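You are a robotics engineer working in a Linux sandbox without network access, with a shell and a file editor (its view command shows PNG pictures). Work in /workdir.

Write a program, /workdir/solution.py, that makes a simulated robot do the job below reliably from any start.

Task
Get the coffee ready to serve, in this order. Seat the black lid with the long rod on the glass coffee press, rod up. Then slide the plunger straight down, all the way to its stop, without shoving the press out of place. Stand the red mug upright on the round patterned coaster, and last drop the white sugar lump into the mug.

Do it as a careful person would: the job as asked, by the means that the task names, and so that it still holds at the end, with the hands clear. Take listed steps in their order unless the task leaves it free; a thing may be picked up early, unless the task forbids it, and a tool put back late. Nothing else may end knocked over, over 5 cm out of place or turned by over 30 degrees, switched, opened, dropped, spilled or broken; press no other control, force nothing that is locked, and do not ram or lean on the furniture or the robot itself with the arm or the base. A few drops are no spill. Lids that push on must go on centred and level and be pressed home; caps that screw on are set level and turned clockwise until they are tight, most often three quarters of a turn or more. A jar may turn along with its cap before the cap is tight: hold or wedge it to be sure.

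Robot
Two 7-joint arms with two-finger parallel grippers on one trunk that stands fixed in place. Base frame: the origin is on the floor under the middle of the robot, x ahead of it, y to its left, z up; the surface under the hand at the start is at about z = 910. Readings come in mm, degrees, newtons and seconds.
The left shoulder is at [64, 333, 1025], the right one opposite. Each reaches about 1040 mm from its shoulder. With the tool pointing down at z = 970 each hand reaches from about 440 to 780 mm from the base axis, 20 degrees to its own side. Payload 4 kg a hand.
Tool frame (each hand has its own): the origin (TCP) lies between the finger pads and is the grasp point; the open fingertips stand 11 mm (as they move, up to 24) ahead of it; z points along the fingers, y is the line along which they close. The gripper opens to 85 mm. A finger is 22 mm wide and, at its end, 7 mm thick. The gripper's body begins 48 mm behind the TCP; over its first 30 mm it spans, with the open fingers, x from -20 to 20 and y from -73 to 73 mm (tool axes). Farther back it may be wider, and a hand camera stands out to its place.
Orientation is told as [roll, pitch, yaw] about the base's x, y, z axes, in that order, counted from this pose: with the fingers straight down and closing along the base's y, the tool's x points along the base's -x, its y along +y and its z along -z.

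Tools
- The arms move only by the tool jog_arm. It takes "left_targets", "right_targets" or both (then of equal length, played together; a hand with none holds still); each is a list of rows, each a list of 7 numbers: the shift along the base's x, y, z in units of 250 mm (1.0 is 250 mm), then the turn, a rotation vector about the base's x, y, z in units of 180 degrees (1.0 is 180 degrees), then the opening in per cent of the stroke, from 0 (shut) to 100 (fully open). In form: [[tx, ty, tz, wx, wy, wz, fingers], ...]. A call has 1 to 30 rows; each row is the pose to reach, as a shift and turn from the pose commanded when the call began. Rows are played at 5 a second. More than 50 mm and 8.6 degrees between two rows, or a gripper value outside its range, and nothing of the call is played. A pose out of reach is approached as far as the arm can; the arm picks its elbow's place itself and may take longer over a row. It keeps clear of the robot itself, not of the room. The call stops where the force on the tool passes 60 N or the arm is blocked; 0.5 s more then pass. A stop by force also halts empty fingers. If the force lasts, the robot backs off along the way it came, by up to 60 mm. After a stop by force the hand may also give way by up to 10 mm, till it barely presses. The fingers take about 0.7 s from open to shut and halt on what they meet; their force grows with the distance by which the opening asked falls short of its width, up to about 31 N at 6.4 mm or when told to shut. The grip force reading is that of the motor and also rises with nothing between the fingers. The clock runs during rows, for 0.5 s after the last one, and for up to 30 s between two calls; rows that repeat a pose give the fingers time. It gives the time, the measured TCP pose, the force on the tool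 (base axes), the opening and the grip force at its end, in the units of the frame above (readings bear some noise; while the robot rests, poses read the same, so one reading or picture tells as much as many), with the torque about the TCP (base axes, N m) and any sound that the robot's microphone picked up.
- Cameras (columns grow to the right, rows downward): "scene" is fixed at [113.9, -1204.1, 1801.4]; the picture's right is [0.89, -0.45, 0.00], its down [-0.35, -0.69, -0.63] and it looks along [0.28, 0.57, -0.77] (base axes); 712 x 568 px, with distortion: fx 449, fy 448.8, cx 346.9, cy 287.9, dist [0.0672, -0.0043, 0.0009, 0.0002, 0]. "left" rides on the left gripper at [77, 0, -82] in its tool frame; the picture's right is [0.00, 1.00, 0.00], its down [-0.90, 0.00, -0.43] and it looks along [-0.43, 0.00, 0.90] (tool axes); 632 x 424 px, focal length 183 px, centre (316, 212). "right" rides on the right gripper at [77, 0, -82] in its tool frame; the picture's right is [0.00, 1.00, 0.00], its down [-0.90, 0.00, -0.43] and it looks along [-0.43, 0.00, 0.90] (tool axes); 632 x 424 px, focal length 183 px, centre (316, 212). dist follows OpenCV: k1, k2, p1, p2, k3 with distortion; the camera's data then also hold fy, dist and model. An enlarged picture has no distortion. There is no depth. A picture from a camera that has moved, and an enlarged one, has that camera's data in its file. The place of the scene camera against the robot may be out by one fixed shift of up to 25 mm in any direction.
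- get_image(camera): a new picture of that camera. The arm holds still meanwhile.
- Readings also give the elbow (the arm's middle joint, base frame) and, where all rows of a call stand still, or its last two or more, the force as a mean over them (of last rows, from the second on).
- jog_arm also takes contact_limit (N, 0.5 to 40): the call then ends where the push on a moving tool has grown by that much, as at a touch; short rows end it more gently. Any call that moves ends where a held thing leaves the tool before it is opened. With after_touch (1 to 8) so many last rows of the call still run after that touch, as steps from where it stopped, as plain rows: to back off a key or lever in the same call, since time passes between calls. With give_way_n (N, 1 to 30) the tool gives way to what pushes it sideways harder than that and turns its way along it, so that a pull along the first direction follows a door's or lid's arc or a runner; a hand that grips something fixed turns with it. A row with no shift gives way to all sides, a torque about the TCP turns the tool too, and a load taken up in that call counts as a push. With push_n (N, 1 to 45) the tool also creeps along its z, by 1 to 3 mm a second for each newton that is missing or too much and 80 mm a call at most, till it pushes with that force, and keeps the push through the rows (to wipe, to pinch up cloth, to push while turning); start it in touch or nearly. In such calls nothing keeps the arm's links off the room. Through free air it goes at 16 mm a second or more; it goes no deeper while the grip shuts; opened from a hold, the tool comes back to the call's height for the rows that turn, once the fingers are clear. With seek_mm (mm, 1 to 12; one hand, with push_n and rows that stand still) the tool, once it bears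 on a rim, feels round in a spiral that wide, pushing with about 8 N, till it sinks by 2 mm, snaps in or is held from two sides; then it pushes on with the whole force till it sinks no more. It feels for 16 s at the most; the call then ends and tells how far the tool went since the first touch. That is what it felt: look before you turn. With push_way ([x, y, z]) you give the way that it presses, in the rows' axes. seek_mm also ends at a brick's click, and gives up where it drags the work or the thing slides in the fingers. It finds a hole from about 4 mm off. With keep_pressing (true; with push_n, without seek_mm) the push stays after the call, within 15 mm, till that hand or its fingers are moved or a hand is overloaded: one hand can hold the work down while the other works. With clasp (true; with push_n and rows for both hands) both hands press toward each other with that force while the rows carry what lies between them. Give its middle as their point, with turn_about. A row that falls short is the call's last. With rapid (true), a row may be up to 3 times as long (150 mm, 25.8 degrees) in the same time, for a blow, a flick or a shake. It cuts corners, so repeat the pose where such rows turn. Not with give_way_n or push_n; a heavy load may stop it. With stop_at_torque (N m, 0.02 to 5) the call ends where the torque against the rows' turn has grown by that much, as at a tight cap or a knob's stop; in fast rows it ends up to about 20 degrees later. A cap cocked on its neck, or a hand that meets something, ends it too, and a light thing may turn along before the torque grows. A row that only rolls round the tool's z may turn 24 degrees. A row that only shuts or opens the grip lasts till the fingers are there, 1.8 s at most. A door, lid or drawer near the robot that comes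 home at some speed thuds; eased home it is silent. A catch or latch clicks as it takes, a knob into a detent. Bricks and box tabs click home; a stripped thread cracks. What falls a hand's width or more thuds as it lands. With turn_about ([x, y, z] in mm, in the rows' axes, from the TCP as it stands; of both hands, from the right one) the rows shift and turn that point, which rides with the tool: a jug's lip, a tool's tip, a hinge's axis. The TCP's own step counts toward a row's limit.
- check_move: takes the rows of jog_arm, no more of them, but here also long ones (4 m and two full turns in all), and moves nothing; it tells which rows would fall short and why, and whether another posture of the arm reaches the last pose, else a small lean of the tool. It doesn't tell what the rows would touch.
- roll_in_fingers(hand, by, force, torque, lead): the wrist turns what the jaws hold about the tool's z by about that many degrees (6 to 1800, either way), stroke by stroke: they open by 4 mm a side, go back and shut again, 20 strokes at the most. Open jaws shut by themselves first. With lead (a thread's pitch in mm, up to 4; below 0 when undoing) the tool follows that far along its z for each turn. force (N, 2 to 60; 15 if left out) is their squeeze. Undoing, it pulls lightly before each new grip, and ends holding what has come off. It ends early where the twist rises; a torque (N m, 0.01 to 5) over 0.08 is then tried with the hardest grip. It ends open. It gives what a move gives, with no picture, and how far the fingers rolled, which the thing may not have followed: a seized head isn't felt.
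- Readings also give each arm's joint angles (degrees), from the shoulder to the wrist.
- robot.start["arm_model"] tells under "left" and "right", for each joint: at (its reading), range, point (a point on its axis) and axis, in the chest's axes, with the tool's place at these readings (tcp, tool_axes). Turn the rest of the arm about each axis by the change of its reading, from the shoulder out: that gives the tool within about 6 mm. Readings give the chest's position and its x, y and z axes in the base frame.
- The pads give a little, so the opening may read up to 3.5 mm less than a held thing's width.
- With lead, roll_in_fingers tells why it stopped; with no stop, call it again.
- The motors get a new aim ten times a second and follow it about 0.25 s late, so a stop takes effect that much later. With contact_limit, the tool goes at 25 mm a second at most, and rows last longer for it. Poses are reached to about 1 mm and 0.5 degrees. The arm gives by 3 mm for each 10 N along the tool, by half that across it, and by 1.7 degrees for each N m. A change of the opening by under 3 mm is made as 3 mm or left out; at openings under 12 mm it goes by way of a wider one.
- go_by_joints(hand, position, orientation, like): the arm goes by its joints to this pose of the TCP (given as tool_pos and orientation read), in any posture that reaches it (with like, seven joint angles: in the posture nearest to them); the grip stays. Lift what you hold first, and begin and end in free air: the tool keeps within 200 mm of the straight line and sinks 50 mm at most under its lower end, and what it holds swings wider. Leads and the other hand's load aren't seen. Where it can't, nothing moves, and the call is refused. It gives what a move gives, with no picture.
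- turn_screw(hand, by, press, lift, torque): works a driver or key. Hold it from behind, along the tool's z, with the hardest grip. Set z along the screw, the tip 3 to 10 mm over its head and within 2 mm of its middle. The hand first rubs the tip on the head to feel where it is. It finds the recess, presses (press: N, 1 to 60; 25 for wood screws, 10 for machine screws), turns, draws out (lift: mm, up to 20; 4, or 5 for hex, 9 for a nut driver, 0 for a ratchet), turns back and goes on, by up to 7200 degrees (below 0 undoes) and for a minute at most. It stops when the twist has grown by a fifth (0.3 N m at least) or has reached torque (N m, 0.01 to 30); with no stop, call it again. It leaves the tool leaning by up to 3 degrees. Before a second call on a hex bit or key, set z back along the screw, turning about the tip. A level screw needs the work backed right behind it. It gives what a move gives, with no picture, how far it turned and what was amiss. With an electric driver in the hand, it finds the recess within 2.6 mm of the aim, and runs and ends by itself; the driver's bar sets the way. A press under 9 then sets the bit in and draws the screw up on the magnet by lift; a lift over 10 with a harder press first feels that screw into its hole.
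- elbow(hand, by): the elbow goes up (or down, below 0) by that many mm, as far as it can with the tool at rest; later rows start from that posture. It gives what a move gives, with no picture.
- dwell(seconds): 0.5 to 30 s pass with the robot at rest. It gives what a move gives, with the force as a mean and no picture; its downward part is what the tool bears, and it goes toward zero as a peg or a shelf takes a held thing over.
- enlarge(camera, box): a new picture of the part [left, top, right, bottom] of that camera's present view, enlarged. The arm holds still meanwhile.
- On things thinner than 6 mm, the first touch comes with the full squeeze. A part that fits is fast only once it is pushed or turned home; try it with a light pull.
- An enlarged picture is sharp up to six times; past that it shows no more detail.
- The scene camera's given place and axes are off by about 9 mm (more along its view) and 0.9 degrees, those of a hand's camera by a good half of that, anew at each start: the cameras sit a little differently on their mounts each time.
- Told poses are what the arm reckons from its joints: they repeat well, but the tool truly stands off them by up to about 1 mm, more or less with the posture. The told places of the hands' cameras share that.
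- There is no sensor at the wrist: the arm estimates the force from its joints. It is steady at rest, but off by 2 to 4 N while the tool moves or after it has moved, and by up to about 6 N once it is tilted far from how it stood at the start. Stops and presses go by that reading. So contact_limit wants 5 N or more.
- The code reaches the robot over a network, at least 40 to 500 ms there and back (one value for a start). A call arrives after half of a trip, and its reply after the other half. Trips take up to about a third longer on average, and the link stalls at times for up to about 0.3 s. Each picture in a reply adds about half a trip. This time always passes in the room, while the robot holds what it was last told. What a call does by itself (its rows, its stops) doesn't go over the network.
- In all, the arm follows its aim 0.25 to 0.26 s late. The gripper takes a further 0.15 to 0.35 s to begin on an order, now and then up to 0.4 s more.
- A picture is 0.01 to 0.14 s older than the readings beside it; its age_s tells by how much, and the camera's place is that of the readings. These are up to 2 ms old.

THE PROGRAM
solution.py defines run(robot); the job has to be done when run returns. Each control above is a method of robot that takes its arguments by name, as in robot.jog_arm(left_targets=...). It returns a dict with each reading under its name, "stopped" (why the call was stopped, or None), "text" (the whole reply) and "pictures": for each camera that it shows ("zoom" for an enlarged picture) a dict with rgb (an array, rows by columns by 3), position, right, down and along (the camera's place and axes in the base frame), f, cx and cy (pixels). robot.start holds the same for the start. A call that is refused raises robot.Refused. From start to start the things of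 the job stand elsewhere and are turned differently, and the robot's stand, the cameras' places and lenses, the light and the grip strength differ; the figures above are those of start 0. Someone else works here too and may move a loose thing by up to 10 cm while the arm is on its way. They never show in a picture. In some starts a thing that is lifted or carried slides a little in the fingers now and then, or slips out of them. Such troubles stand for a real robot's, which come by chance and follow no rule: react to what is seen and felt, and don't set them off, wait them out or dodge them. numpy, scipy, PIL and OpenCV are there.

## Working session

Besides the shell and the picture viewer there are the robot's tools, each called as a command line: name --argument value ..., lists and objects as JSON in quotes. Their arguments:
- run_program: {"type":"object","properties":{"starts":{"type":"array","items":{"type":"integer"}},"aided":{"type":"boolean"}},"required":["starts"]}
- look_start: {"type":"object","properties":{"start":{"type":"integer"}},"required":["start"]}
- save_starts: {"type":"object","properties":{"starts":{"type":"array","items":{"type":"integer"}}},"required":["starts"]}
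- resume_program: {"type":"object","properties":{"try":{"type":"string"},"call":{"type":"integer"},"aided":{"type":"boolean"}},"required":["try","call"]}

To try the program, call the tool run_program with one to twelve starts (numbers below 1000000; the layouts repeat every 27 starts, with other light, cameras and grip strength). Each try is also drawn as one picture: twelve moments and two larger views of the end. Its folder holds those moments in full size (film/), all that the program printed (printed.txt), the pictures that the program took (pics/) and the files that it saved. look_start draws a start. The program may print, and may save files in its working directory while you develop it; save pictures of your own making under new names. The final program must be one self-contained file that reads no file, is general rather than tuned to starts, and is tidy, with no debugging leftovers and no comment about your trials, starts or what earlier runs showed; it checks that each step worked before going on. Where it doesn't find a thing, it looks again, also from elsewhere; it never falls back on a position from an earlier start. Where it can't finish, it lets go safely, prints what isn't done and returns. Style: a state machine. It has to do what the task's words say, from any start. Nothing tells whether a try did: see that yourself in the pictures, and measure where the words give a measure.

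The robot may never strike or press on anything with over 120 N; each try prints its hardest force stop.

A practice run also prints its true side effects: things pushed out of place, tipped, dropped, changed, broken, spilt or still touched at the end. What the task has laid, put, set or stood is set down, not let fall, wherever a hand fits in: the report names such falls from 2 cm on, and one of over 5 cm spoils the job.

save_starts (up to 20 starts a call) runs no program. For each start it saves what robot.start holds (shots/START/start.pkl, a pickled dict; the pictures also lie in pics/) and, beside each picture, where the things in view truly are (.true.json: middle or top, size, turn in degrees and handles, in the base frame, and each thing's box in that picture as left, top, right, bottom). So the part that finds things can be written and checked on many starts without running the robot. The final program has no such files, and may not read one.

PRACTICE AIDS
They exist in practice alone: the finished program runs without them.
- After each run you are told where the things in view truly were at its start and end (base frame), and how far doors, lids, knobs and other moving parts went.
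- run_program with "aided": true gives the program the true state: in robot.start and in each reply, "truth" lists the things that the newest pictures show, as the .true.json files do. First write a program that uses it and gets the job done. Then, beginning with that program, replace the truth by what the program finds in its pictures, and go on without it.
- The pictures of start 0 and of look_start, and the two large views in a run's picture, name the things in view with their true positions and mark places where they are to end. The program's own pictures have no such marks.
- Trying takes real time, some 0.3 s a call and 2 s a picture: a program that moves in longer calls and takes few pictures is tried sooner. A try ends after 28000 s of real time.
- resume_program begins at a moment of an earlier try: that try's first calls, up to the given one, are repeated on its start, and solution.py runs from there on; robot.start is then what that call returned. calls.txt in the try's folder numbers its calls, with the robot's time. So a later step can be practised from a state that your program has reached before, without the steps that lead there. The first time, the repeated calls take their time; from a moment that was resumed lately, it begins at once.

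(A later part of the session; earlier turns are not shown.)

resume_program --try "037_start119" --call 52 --aided true

```text
start 119: the program ran to its end; ended at 124 s after 14 calls; force stops 0; side effects: none; picture: runs/045_start119/film.png
truly, at the start (base frame, mm): cafetiere lid middle [403.0, -629.0, 930.0], turned -139.0 degrees; cafetiere middle [527.0, -271.0, 992.0], turned 60.0 degrees; cafetiere plunger middle [403.0, -629.0, 1002.0], slid to 0.5 (shut 0.0, open 130.0); mug middle [557.0, -681.0, 955.0], turned 170.0 degrees; coaster middle [528.0, -866.0, 913.0], turned -170.0 degrees; sugar lump middle [584.0, -573.0, 916.0], turned 141.0 degrees; pepper mill head middle [638.0, -242.0, 1144.0], turned to 0.0 degrees (shut 0.0, open 360.0); vinegar bottle middle [600.0, -502.0, 1042.0], turned -90.0 degrees; oil bottle middle [600.0, -427.0, 1005.0], turned -90.0 degrees; radio volume knob middle [736.0, -201.0, 1206.0], turned to 0.0 degrees (shut 0.0, open 140.0); spice jar middle [600.0, -193.0, 952.0], turned -90.0 degrees; spice jar middle [630.0, -362.0, 975.0], turned -90.0 degrees; pepper mill middle [638.0, -242.0, 1012.0], turned -90.0 degrees; radio tuning knob middle [736.0, -263.0, 1206.0], turned to 0.0 degrees (shut 0.0, open 180.0); radio middle [780.0, -232.0, 1235.0], turned -90.0 degrees; sauce bottle middle [700.0, -487.0, 1020.0], turned -90.0 degrees
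truly, at the end (base frame, mm): cafetiere lid middle [401.0, -628.0, 931.0], turned -149.0 degrees; cafetiere middle [527.0, -271.0, 992.0], turned 60.0 degrees; cafetiere plunger middle [402.0, -627.0, 1001.0], slid to 2.3 (shut 0.0, open 130.0); mug middle [557.0, -681.0, 955.0], turned 170.0 degrees; coaster middle [528.0, -866.0, 913.0], turned -170.0 degrees; sugar lump middle [584.0, -573.0, 916.0], turned 141.0 degrees; vinegar bottle middle [600.0, -502.0, 1042.0], turned -90.0 degrees; cooking spoon middle [676.0, -767.0, 1053.0], turned 92.0 degrees; oil bottle middle [600.0, -427.0, 1005.0], turned -90.0 degrees; cooking spoon middle [701.0, -765.0, 1049.0], turned 87.0 degrees; sauce bottle middle [700.0, -487.0, 1020.0], turned -90.0 degrees; spice jar middle [630.0, -362.0, 975.0], turned -90.0 degrees; utensil crock middle [700.0, -792.0, 995.0], turned -90.0 degrees; cooking spoon middle [715.0, -819.0, 1051.0], turned -90.0 degrees; ale flagon middle [778.0, -569.0, 1049.0], turned -102.0 degrees
truly, parts that move: cafetiere plunger slides from 0 (shut) to 130 (open) mm: 0.5 at the start, 0.5 to 2.4 on the way, 2.3 at the end; pepper mill head turns from 0 (shut) to 360 (open) degrees: 0 at the start, 0 to 0 on the way, 0 at the end; radio volume knob turns from 0 (shut) to 140 (open) degrees: 0 at the start, 0 to 0 on the way, 0 at the end; radio tuning knob turns from 0 (shut) to 180 (open) degrees: 0 at the start, 0 to 0 on the way, 0 at the end; pan drawer slides from 0 (shut) to 400 (open) mm: 0 at the start, 0 to 0 on the way, 0 at the end; narrow drawer slides from 0 (shut) to 400 (open) mm: 0 at the start, 0 to 0 on the way, 0 at the end
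the lid has shifted in the fingers [np.float64(1100.5937941471987), np.float64(1100.5937941471987), np.float64(1246.0), np.float64(1246.3)]
[ 454.3 -401.  1245.7] [ 0.3 -2.6  0.8] 4.8 
[ 454.3 -401.1 1100.5] [ 0.9 -2.5  0.9] 4.8 
[ 428.5 -515.8 1100.7] [ 1.4 -2.2  0.2] 4.8 
[ 402.8 -630.1 1100.3] [ 0.3  0.6 -1.2] 4.8 
[ 403.5 -629.8 1068.8] [ 0.1 -0.1 -0.9] 4.8 stopped in row 9 (right hand):
[ 402.7 -629.9 1068.4] [-0.3 -1.2  1.6] 4.8 stopped in row 4 (right hand):
[ 402.4 -629.7 1068.4] [-0.6 -1.2  1.1] 4.8 stopped in row 3 (right hand):
[ 402.4 -629.6 1068.2] [-0.4 -1.2  0.2] 84.8 
[ 387.8 -616.9 1068.1] [ 0.4 -1.5 -0.5] 84.8 
[ 387.7 -616.7 1168.3] [ 0.5 -1.9 -1.2] 84.8 
[([401.0, -628.0, 931.0], 1)]
```

```bash
cd /workdir && dev/build.sh && cat src/p2.py src/p3.py
```

```text
1511 solution.py

# ------------------------------------------------------------------ pictures

def sample(image, uv):
    """Image values at pixel coordinates; NaN outside the picture."""
    uv = np.float32(uv - 0.5)
    return cv2.remap(image, uv[..., 0], uv[..., 1], cv2.INTER_LINEAR,
                     borderMode=cv2.BORDER_CONSTANT, borderValue=(np.nan,) * 3)


def rising_edges(image, uv, normals, reach):
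    """The steepest rise within `reach` pixels along each normal: its place and its size."""
    steps = np.arange(-reach - 1.5, reach + 1.51, 0.5)
    profile = sample(image, uv[:, None] + steps[:, None] * normals[:, None])
    rise = np.nan_to_num(profile[:, 4:] - profile[:, :-4])
    rows, best = np.arange(len(uv)), rise[:, 1:-1].argmax(1) + 1
    before, peak, after = rise[rows, best - 1], rise[rows, best], rise[rows, best + 1]
    shift = np.clip(0.5 * (before - after) / np.minimum(before - 2 * peak + after, -1e-6), -1, 1)
    return uv + (steps[best + 2] + 0.5 * shift)[:, None] * normals, peak


def ramp(value, low, high):
    return np.clip((value - low) / (high - low), 0, 1)


class Mount:
    """Where the hand camera sits on the gripper, measured from the gripper's own outline."""

    ORIGIN = np.array([77.0, 0.0, -81.5])
    AXES = turn([0, -25.5, 0]) @ np.array([[0.0, -1, 0], [1, 0, 0], [0, 0, 1]])
    # Straight edges of one half of the open gripper, in the tool frame.
    EDGES = np.array([[[11.81, -72.66, -54.53], [12.34, -73.67, -42.06]],
                      [[10.10, -48.52, 9.43], [10.04, -43.53, 9.19]],
                      [[7.50, -42.52, 10.57], [-8.50, -42.64, 10.45]],
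                      [[-11.17, -43.10, 5.30], [-11.37, -43.13, -22.70]],
                      [[9.76, -13.03, -48.02], [9.58, -7.93, -47.97]],
                      [[9.85, -5.19, -48.83], [9.95, -0.17, -50.17]]])

    def __init__(self):
        self.offset = np.zeros(6)
        self.brightest = 0.0
        self.quality = 0.0

    def pose(self, offset=None):
        offset = self.offset if offset is None else offset
        return self.ORIGIN + offset[:3], self.AXES @ turn(offset[3:])

    def project(self, picture, points, offset=None):
        origin, axes = self.pose(offset)
        local = (points - origin) @ axes
        return [picture["cx"], picture["cy"]] + picture["f"] * local[..., :2] / local[..., 2:]

    def calibrate(self, picture):
        """Refit with one more picture of the open gripper. The dark fingers stay where they
        are while the background changes, so the brightest of all pictures shows them best."""
        self.brightest = np.maximum(self.brightest, np.float32(picture["rgb"]).mean(2) / 255)
        ends = np.concatenate([self.EDGES, self.EDGES[:, ::-1] * [1, -1, 1]])
        points = np.linspace(ends[:, 0], ends[:, 1], 8, axis=1)

        def outline(offset):
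            uv = self.project(picture, points, offset)
            along = uv[:, -1] - uv[:, 0]
            normals = along[:, ::-1] * [1, -1] / np.linalg.norm(along, axis=1, keepdims=True)
            return uv.reshape(-1, 2), np.repeat(normals, 8, 0)

        def misfit(offset):
            uv, normals = outline(offset)
            gaps = ((found - uv) * normals).sum(1) * (rise > 0.06)
            return np.r_[gaps / 0.3, offset[:3] / 5, offset[3:] / 0.5]

        shifts = np.array(list(product(np.arange(-15, 15.1, 1.25), repeat=3)))
        uv = self.project(picture, points.reshape(-1, 3) - shifts[:, None], np.zeros(6))
        step = 2.5 * outline(np.zeros(6))[1]
        contrast = sample(self.brightest, uv + step) - sample(self.brightest, uv - step)
        best = np.nan_to_num(contrast).clip(-0.2, 0.2).sum(1).argmax()
        self.offset = np.r_[shifts[best], 0, 0, 0]
        for reach in (5, 3, 2, 1.5):
            found, rise = rising_edges(self.brightest, *outline(self.offset), reach)
            fit = least_squares(misfit, self.offset, loss="cauchy", f_scale=reach)
            self.offset = fit.x
        self.quality = np.mean((rise > 0.06) & (np.abs(fit.fun[:-6]) < 2))
        if self.quality < 0.5:
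            self.offset = np.zeros(6)

    def hidden(self, picture, opening):
        """Mask of the pixels that the gripper covers."""
        half = np.array([[14, -73, -66], [14, -75, -35], [14, -56, -24], [11, -52, 11],
                         [11, -42, 11], [-11, -42, 11], [-11, -42, -26], [-13, -33, -42],
                         [10, -15, -47]], float)
        half[1:8] += np.array([0, 0.5, 0.15]) * (STROKE - opening)
        uv = self.project(picture, np.concatenate([half, half[::-1] * [1, -1, 1]]))
        mask = np.zeros(picture["rgb"].shape[:2], np.uint8)
        cv2.fillPoly(mask, [np.int32(np.concatenate([uv, uv[[-1, 0]] + [0, 2000]]))], 1)
        return cv2.dilate(mask, np.ones((7, 7), np.uint8)) > 0


class View:
    """One picture with its camera's pose, colours balanced on the white counter."""

    def __init__(self, picture, mount=None, tool=None, opening=STROKE):
        self.picture, self.mount, self.tool = picture, mount, tool
        self.f, self.centre = picture["f"], np.array([picture["cx"], picture["cy"]])
        rgb = np.float32(picture["rgb"]) / 255
        if np.any(picture.get("dist", 0)):
            lens = np.array([[self.f, 0, self.centre[0]], [0, self.f, self.centre[1]], [0, 0, 1]])
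            given = lens.copy()
            given[1, 1] = picture.get("fy", self.f)
            rgb = cv2.undistort(rgb, given, np.array(picture["dist"], float), None, lens)
        self.covered = mount.hidden(picture, opening) if mount else np.zeros(rgb.shape[:2], bool)

        soft = cv2.GaussianBlur(rgb, (0, 0), 1.2)
        grey = soft.mean(2)
        slope = np.hypot(*np.gradient(grey)) / (grey + 0.05)
        plain = (cv2.blur(slope, (9, 9)) < 0.015) & (soft.min(2) > 0.6 * soft.max(2))
        plain &= grey > 0.6 * np.percentile(grey, 97)
        white = np.median(soft[plain] if plain.any() else soft.reshape(-1, 3), 0)
        r, g, b = np.moveaxis(rgb / white, 2, 0)
        self.light = (r + g + b) / 3
        self.red = (r - g) / (r + 0.1)
        self.yellow = (g - b) / (r + 0.1)

        glare = soft.min(2) > 0.8
        soft /= white
        bare = (soft.mean(2) > 0.45) & (glare | (soft.min(2) > 0.8 * soft.max(2))) & (slope < 0.07)
        bare = cv2.morphologyEx(np.uint8(bare & ~self.covered), cv2.MORPH_OPEN, np.ones((5, 5)))
        labels = ndimage.label(bare)[0]
        areas = np.bincount(labels.ravel(), plain.ravel()) * (np.arange(labels.max() + 1) > 0)
        self.bare = np.float32(areas[labels] > 0.15 * areas.max())

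    def pose(self):
        if self.mount is None:
            axes = np.column_stack([self.picture[k] for k in ("right", "down", "along")])
            return np.array(self.picture["position"], float), axes
        (place, axes), (origin, camera) = self.tool, self.mount.pose()
        return place + axes @ origin, axes @ camera

    def project(self, points):
        origin, axes = self.pose()
        local = (points - origin) @ axes
        return self.centre + self.f * local[..., :2] / np.maximum(local[..., 2:], 1e-2)

    def on_plane(self, uv, z):
        origin, axes = self.pose()
        rays = np.insert((uv - self.centre) / self.f, 2, 1.0, -1) @ axes.T
        return origin + rays * (z - origin[2]) / rays[..., 2:]

    def disc(self, middle, radius):
        """Mask of the pixels that look through a level disc."""
        pixels = np.moveaxis(np.indices(self.light.shape)[::-1], 0, -1)
        return np.linalg.norm(self.on_plane(pixels, middle[2]) - middle, axis=-1) < radius

    def plan(self, image, grid, z):
        """An image as it lies on the level plane z, over a grid; NaN where it is not seen."""
        seen = np.where(self.covered, np.nan, image).astype(np.float32)
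        return sample(seen, self.project(grid.points(z)))


class Grid:
    """Square cells around a place; the first index runs along x, the second along y."""

    def __init__(self, middle, half, cell):
        self.cell = cell
        self.corner = np.array(middle[:2], float) - half
        steps = np.arange(0, 2 * half + cell / 2, cell)
        self.xy = self.corner + np.stack(np.meshgrid(steps, steps, indexing="ij"), -1)

    def points(self, z):
        return np.insert(self.xy, 2, z, -1)

    def distance(self, place):
        return np.linalg.norm(self.xy - place[:2], axis=-1)

    def ring_mean(self, plan, inner, outer):
        """Mean of a plan over a ring around each cell; NaN where most of the ring is unseen."""
        radius = Grid((0, 0), np.ceil(outer / self.cell) * self.cell, self.cell).distance([0, 0])
        kernel = np.float32((radius >= inner) & (radius <= outer))
        total, share = (cv2.filter2D(np.float32(layer), -1, kernel / kernel.sum(),
                                     borderType=cv2.BORDER_CONSTANT)
                        for layer in (np.nan_to_num(plan), np.isfinite(plan)))
        return np.where(share > 0.55, total / np.maximum(share, 0.1), np.nan)


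# ------------------------------------------------------------------ finding things
# A *_score function rates every cell of a grid from 0 to 1 as the place of that thing.

def darkness(view):
    return ramp(view.light, 0.55, 0.35) * ramp(view.red, 0.4, 0.25)


def mug_colour(view):
    return ramp(view.red, 0.1, 0.25) * ramp(view.yellow - 0.45 * view.red, 0.06, 0.0)


def sharpness(image, blur):
    """Large at sharp edges, small on soft shadows."""
    return np.abs(ndimage.gaussian_filter(image, blur) - ndimage.gaussian_filter(image, 2.6 * blur))


def over_views(scores):
    """Mean over the views that show a cell, a little lower where few of them do."""
    return np.nansum(scores, 0) / (np.isfinite(scores).sum(0) + 0.05 * len(scores))


def bare_in_any(views, grid, z=COUNTER):
    return np.max([np.nan_to_num(view.plan(view.bare, grid, z)) for view in views], 0)


def lid_score(views, grid):
    z, scores = COUNTER + LID_BRIM, []
    for view in views:
        dark = view.plan(darkness(view), grid, z)
        halo = grid.ring_mean(view.plan(view.bare, grid, z), 58, 68)
        scores.append(ramp(grid.ring_mean(dark, 0, 45), 0.5, 0.95) * ramp(halo, 0.2, 0.7)
                      * ramp(grid.ring_mean(dark, 56, 72), 0.55, 0.2))
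    return over_views(scores)


def press_score(views, grid):
    """The glass looks different from every side, but it always hides a round patch."""
    bare = bare_in_any(views, grid)
    grey = over_views([grid.ring_mean(view.plan(ramp(view.red, 0.25, 0.12), grid, z), 0, 36)
                       for view in views for z in (COUNTER + 15, COUNTER + 60)])
    low = grid.ring_mean(bare_in_any(views, grid, COUNTER + 120), 0, 44)
    hugged = grid.ring_mean(bare, 53, 59) - 3 * grid.ring_mean(bare, 0, 46)
    return ramp(hugged, 0.1, 0.7) * ramp(grey, 0.5, 0.8) * ramp(low, 0.4, 0.1)


def band_score(views, grid):
    """From nearly overhead the press shows as a black band within pale glass."""
    scores = []
    for view in views:
        black = view.plan(ramp(view.light, 0.35, 0.15), grid, COUNTER + BAND_TOP)
        band = grid.ring_mean(black, 42, 47) - grid.ring_mean(black, 49, 55)
        scores.append(ramp(band, 0.1, 0.5) * ramp(grid.ring_mean(black, 0, 40), 0.3, 0.6))
    return over_views(scores)


def mug_score(views, grid):
    z, scores = COUNTER + MUG_HEIGHT, []
    for view in views:
        red = cv2.dilate(mug_colour(view), np.ones((3, 3)))
        pale = ramp(view.red, 0.25, 0.12) * ramp(view.light, 0.12, 0.25)
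        rim = grid.ring_mean(view.plan(red, grid, z), 36, 42)
        inside = grid.ring_mean(view.plan(pale, grid, z), 0, 32)
        halo = grid.ring_mean(view.plan(view.bare, grid, z), 50, 80)
        scores.append(ramp(rim, 0.3, 0.9) * ramp(inside, 0.6, 0.95) * ramp(halo, 0.02, 0.25))
    return over_views(scores)


def coaster_score(views, grid):
    """A flower: a pink heart within orange petals within a pale border."""
    z, scores = COUNTER + COASTER_HEIGHT, []
    for view in views:
        red, yellow = view.plan(view.red, grid, z), view.plan(view.yellow, grid, z)
        heart = grid.ring_mean(red - yellow, 0, 9) - grid.ring_mean(red - yellow, 16, 25)
        petals = grid.ring_mean(red + yellow, 14, 25) - grid.ring_mean(red + yellow, 38, 44)
        halo = grid.ring_mean(view.plan(view.bare, grid, z), 56, 68)
        scores.append(ramp(heart, 0.02, 0.2) * ramp(petals, 0.05, 0.3) * ramp(halo, 0.1, 0.6))
    return over_views(scores)


def sugar_score(views, grid):
    """A small pale island of sharp edges on the smooth counter."""
    z, scores = COUNTER + SUGAR_HEIGHT / 2, []
    for view in views:
        edges = view.plan(sharpness(np.log(view.light + 0.05), 0.7), grid, z)
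        island = grid.ring_mean(edges, 0, 12) / (grid.ring_mean(edges, 17, 23) + 0.002)
        other = np.maximum(darkness(view), ramp(np.abs(view.red) + np.abs(view.yellow), 0.15, 0.3))
        pale = ramp(grid.ring_mean(view.plan(other, grid, z), 0, 18), 0.15, 0.04)
        scores.append(ramp(np.log(island + 1e-3), 0.1, 2) * pale)
    return over_views(scores) * ramp(grid.ring_mean(bare_in_any(views, grid), 16, 26), 0.5, 0.8)


def peaks(score, grid, least, count=3):
    """The best places of a score map, best first and well apart."""
    score, places = np.nan_to_num(score), []
    while len(places) < count and score.max() >= least:
        near = grid.distance(grid.xy[np.unravel_index(score.argmax(), score.shape)])
        top = (near < 15) & (score > 0.9 * score.max())
        places.append(grid.xy[top].mean(0))
        score = np.where(near < 60, 0, score)
    return places


Circle = namedtuple("Circle", "centre support")


def fit_circle(view, image, centre, radius, reach, rise=0.08, any_height=False):
    """Fit a level circle across which `image` rises outward, within `reach` mm of a guess.

    Its height is kept as guessed unless `any_height` asks for it from the apparent size.
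    The support is the share of the circle's unhidden part that lies on such an edge.
    """
    spokes = unit(np.arange(0.0, 360.0, 3.0))
    image = np.where(view.covered, np.nan, image).astype(np.float32)
    guess = np.array(centre, float)
    free = [1, 1, any_height]

    def outline(shift):
        uv = view.project(guess + shift * free + radius * spokes)
        outward = view.project(guess + shift * free + (radius + 1) * spokes) - uv
        scale = np.linalg.norm(outward, axis=1)
        return uv, outward / scale[:, None], scale

    def gaps(shift):
        uv, normals, scale = outline(shift)
        return ((found - uv) * normals).sum(1) / scale * (size > rise)

    shift = np.zeros(3)
    for width in (reach, reach / 2, 1.5, 1.0):
        uv, normals, scale = outline(shift)
        pixels = np.clip(round(width * np.median(scale)), 1.5, 60)
        found, size = rising_edges(image, uv, normals, pixels)
        shift = least_squares(lambda s: np.r_[gaps(s), s / 100], shift,
                              loss="cauchy", f_scale=max(0.3, width / 5)).x
    seen = np.isfinite(sample(image, uv[None])[0]).sum()
    on_edge = ((size > rise) & (np.abs(gaps(shift)) < 1.0)).sum()
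    return Circle(guess + shift * free, on_edge / max(seen, 0.4 * len(spokes)))


def handle_bearing(views, base):
    """The way that the handle points from the axis of the mug that stands on `base`."""
    bearings = np.arange(-180.0, 180.0, 2.0)
    loop = np.array([[52, 74], [60, 73], [68, 68], [73, 58], [74, 48], [73, 38], [68, 26]])
    points = base + unit(bearings)[:, None] * loop[:, :1] + UP * loop[:, 1:]
    aside = 13 * unit(bearings + 90)[:, None]
    scores = []
    for view in views:
        red = np.where(view.covered, np.nan, mug_colour(view)).astype(np.float32)
        on, left, right = (sample(red, view.project(points + k * aside)) for k in (0, 1, -1))
        scores.append(np.nan_to_num(on - (left + right) / 2).mean(1))
    score = ndimage.gaussian_filter1d(np.mean(scores, 0), 1.5, mode="wrap")
    return bearings[score.argmax()], score.max()


def press_handle_marks(view, press):
    """How clearly the tip of the press's black handle shows at each bearing; NaN if hidden."""
    light = np.where(view.covered, np.nan, np.log(view.light + 0.05)).astype(np.float32)
    bearings = np.arange(360.0)[:, None]
    out, aside = np.array([[75, 0], [82, 0], [78, 9], [78, -9], [93, 0]]).T[..., None]
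    points = out * unit(bearings) + aside * unit(bearings + 90)
    levels = sample(light, view.project(at_height(press, COUNTER + BAND_TOP) + points))
    return levels[:, 2:].min(1) - levels[:, :2].max(1)


Lump = namedtuple("Lump", "centre bearing")


def fit_lump(view, place, reach, wanted=True):
    """The top of the lump, flat or on its side, within `reach` mm of a place at its height.

    Only the `wanted` pixels count. It must have four sharp sides and no detail on or around it.
    """
    grid, stamp = Grid(place, reach + 24, 0.5), Grid((0, 0), 12, 0.5).xy
    light = view.plan(np.where(wanted, np.log(view.light + 0.05), np.nan), grid, place[2])
    slopes = np.nan_to_num(np.stack(np.gradient(ndimage.gaussian_filter(light, 1, radius=2)), -1))
    slopes -= ndimage.gaussian_filter(slopes, (4, 4, 0))
    contrast, centre, faces = 0.0, place, 0.0
    for angle, depth in product(np.arange(0.0, 180.0, 4.0), (SUGAR_WIDTH, SUGAR_HEIGHT)):
        score = grid.distance(place) < reach
        for side, (size, length) in enumerate([(SUGAR_WIDTH, depth), (depth, SUGAR_WIDTH)] * 2):
            out, along = unit(angle + 90 * side)[:2], unit(angle + 90 * side + 90)[:2]
            line = np.exp(-(2 * stamp @ out - size) ** 2) * (np.abs(stamp @ along) < length / 2 - 1)
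            edge = np.abs(cv2.filter2D(slopes @ out, -1, line / line.sum()))
            score = score * (6 * edge + 0.01) ** 0.25
        if score.max() > contrast:
            cell = np.unravel_index(score.argmax(), score.shape)
            contrast, centre, faces = score.max(), at_height(grid.xy[cell], place[2]), angle
    detail, away = np.nan_to_num(sharpness(light, 1.1)), grid.distance(centre)
    roughness = max(detail[away < 4].mean(), np.median(detail[(away > 16) & (away < 24)]))
    return Lump(centre, faces) if contrast > max(0.1, 15 * roughness) else None
```

```bash
cd /workdir && sed -n 1,116p src/p4.py; awk 'length>100' solution.py | wc -l; python3 -m pyflakes solution.py 2>&1 | head
```

```text
# ------------------------------------------------------------------ free space

Post = namedtuple("Post", "place radius top")


class Room:
    """How high the clutter may stand in each cell, from where bare counter was seen past it."""

    LEVELS = COUNTER + np.arange(0.0, 461.0, 10.0)

    def __init__(self, shoulder, start_places):
        self.grid = Grid(shoulder, 1150, 10)
        self.shoulder, self.start_places = shoulder, np.array(start_places)[:, :2]
        self.heights = np.full(self.grid.xy.shape[:2], np.inf)
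        self.free = np.zeros((*self.heights.shape, len(self.LEVELS)), bool)
        self.edge = None
        self.ceiling = np.inf     # limits the heights where the camera cannot tell them
        self.horizon = COUNTER + 200    # past cells above it the counter is seldom seen
        self.field = None

    def carve(self, view):
        """Clutter ends below the first long run of free cells; a pale label gives no such run."""
        for level, z in enumerate(self.LEVELS[self.LEVELS < view.pose()[0][2] - 40]):
            self.free[..., level] |= view.plan(view.bare, self.grid, z) > 0.5
        passable = self.free | (self.LEVELS > self.horizon)
        runs = self.free & ndimage.minimum_filter1d(passable, 9, origin=-4)
        tops = np.where(runs.any(2), self.LEVELS[runs.argmax(2)], np.inf)
        self.heights = np.minimum(self.heights, tops)
        self.field = None

    def clear(self, place, radius, below=np.inf):
        """Take a thing of the job off the map; such things are kept as posts instead."""
        self.heights[(self.grid.distance(place) < radius) & (self.heights <= below)] = COUNTER
        self.field = None

    def find_edge(self):
        """Mark the air before the counter's front edge, and beside it where the arms began.

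        Past things at the edge the camera sees only floor; they count as high as the lid.
        """
        level = (self.heights == COUNTER) & (self.grid.distance(self.shoulder) < 1000)
        patches = ndimage.label(level)[0]    # other white things give small patches of their own
        top = self.grid.xy[patches == np.bincount(patches[level], minlength=1).argmax()]
        ways, offsets = unit(np.arange(0.0, 360.0))[:, :2], np.arange(50.0, 600.0, 2.5)
        counts = np.array([np.histogram(top @ way, offsets)[0] for way in ways], float)
        steps = ndimage.gaussian_filter1d(counts, 4, order=1)
        way, offset = np.unravel_index(steps.argmax(), steps.shape)
        inward, front = ways[way], offsets[offset]
        strip = top[np.abs(top @ inward - front - 70) < 50]
        if len(strip) < 100 or not level.any():
            raise Setback("the counter is not in view")
        along = np.array([-inward[1], inward[0]])
        along *= np.sign((strip.mean(0) - self.shoulder[:2]) @ along)
        end = np.percentile(strip @ along, 1)
        beside = (self.grid.xy @ along < end + 20)
        beside &= self.grid.xy @ inward < (self.start_places @ inward).max() + 90
        begin = front * inward + max(end + 120, self.shoulder[:2] @ along) * along
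        self.edge = begin, along, inward
        depth = self.depth(self.grid.xy)
        clear = beside | (depth < 20)
        self.ceiling = COUNTER + np.select([clear, depth < 130], [0, KNOB_TOP], np.inf)
        self.horizon = COUNTER + np.clip(depth - 60, 10, 200)[..., None]
        self.field = None

    def depth(self, places):
        """How far places lie behind the counter's front edge."""
        begin, _, inward = self.edge
        return (places[..., :2] - begin) @ inward

    def work_area(self, grid):
        """Weights from 0 to 1 for the cells of a grid: on the counter's front part, in reach."""
        depth = self.depth(grid.xy)
        return (depth > -10) * ramp(depth, 540, 380) * (grid.distance(self.shoulder) < 1070)

    def spots(self, round_):
        """Places along the counter to look down on; other ones in each round."""
        begin, along, inward = self.edge
        steps = np.array([0, 230, 460]) + (0, 110, 40)[round_ % 3]
        return begin + np.outer(steps, along) + (150, 230, 70)[round_ % 3] * inward

    def gaps(self, points, posts):
        """Distance from each point to the clutter and the posts; the counter does not count."""
        if self.field is None:
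            heights = np.minimum(self.heights, self.ceiling)
            solid = heights[..., None] > np.maximum(self.LEVELS, COUNTER + 25)
            self.field = np.float32(ndimage.distance_transform_edt(~solid) * self.grid.cell)
        cells = (points - at_height(self.grid.corner, COUNTER)) / self.grid.cell
        gaps = ndimage.map_coordinates(self.field, np.moveaxis(cells, -1, 0), order=1,
                                       mode="nearest")
        for place, radius, top in posts:
            aside = np.linalg.norm(points[..., :2] - place[:2], axis=-1) - radius
            gaps = np.minimum(gaps, np.hypot(aside.clip(0), (points[..., 2] - top).clip(0)))
        return gaps


# ------------------------------------------------------------------ the arm

def hand_balls(opening):
    """Balls [x, y, z, radius] in the tool frame that cover the gripper, camera and wrist."""
    half = opening / 2
    paired = [[0, half + 4, 8, 13], [0, half + 8, -14, 15], [0, 0.55 * half + 30, -42, 21],
              [0, 0.2 * half + 44, -66, 21], [0, 22, -105, 42], [45, 18, -140, 38]]
    single = [[0, 0, -78, 32], [77, 0, -82, 26], [-45, 0, -110, 18],
              [0, 0, -155, 50], [0, 0, -205, 50], [0, 0, -255, 50]]
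    return np.concatenate([paired, np.array(paired) * [1, -1, 1, 1], single])


def roll_bend_roll(axes, first_small):
    """Angles about z, y and z that give these axes, with one of the two rolls within 90."""
    first, last = bearing(axes[..., :, 2]), 180 - bearing(axes[..., 2, :])
    bend = np.degrees(np.arccos(axes[..., 2, 2].clip(-1, 1)))
    flip = np.abs(wrap(first if first_small else last)) > 90
    return wrap(first + 180 * flip), np.where(flip, -bend, bend), wrap(last + 180 * flip)


0
python3.13: No module named pyflakes
```

```bash
cd /workdir && cp solution.py dev/solution_046.py && rm -rf dev/src_046 && cp -r src dev/src_046 && md5sum solution.py && grep -c "truth\|open(" solution.py
```

```text
bfecd513d5a929a882bc6e6db449009c  solution.py
0
```

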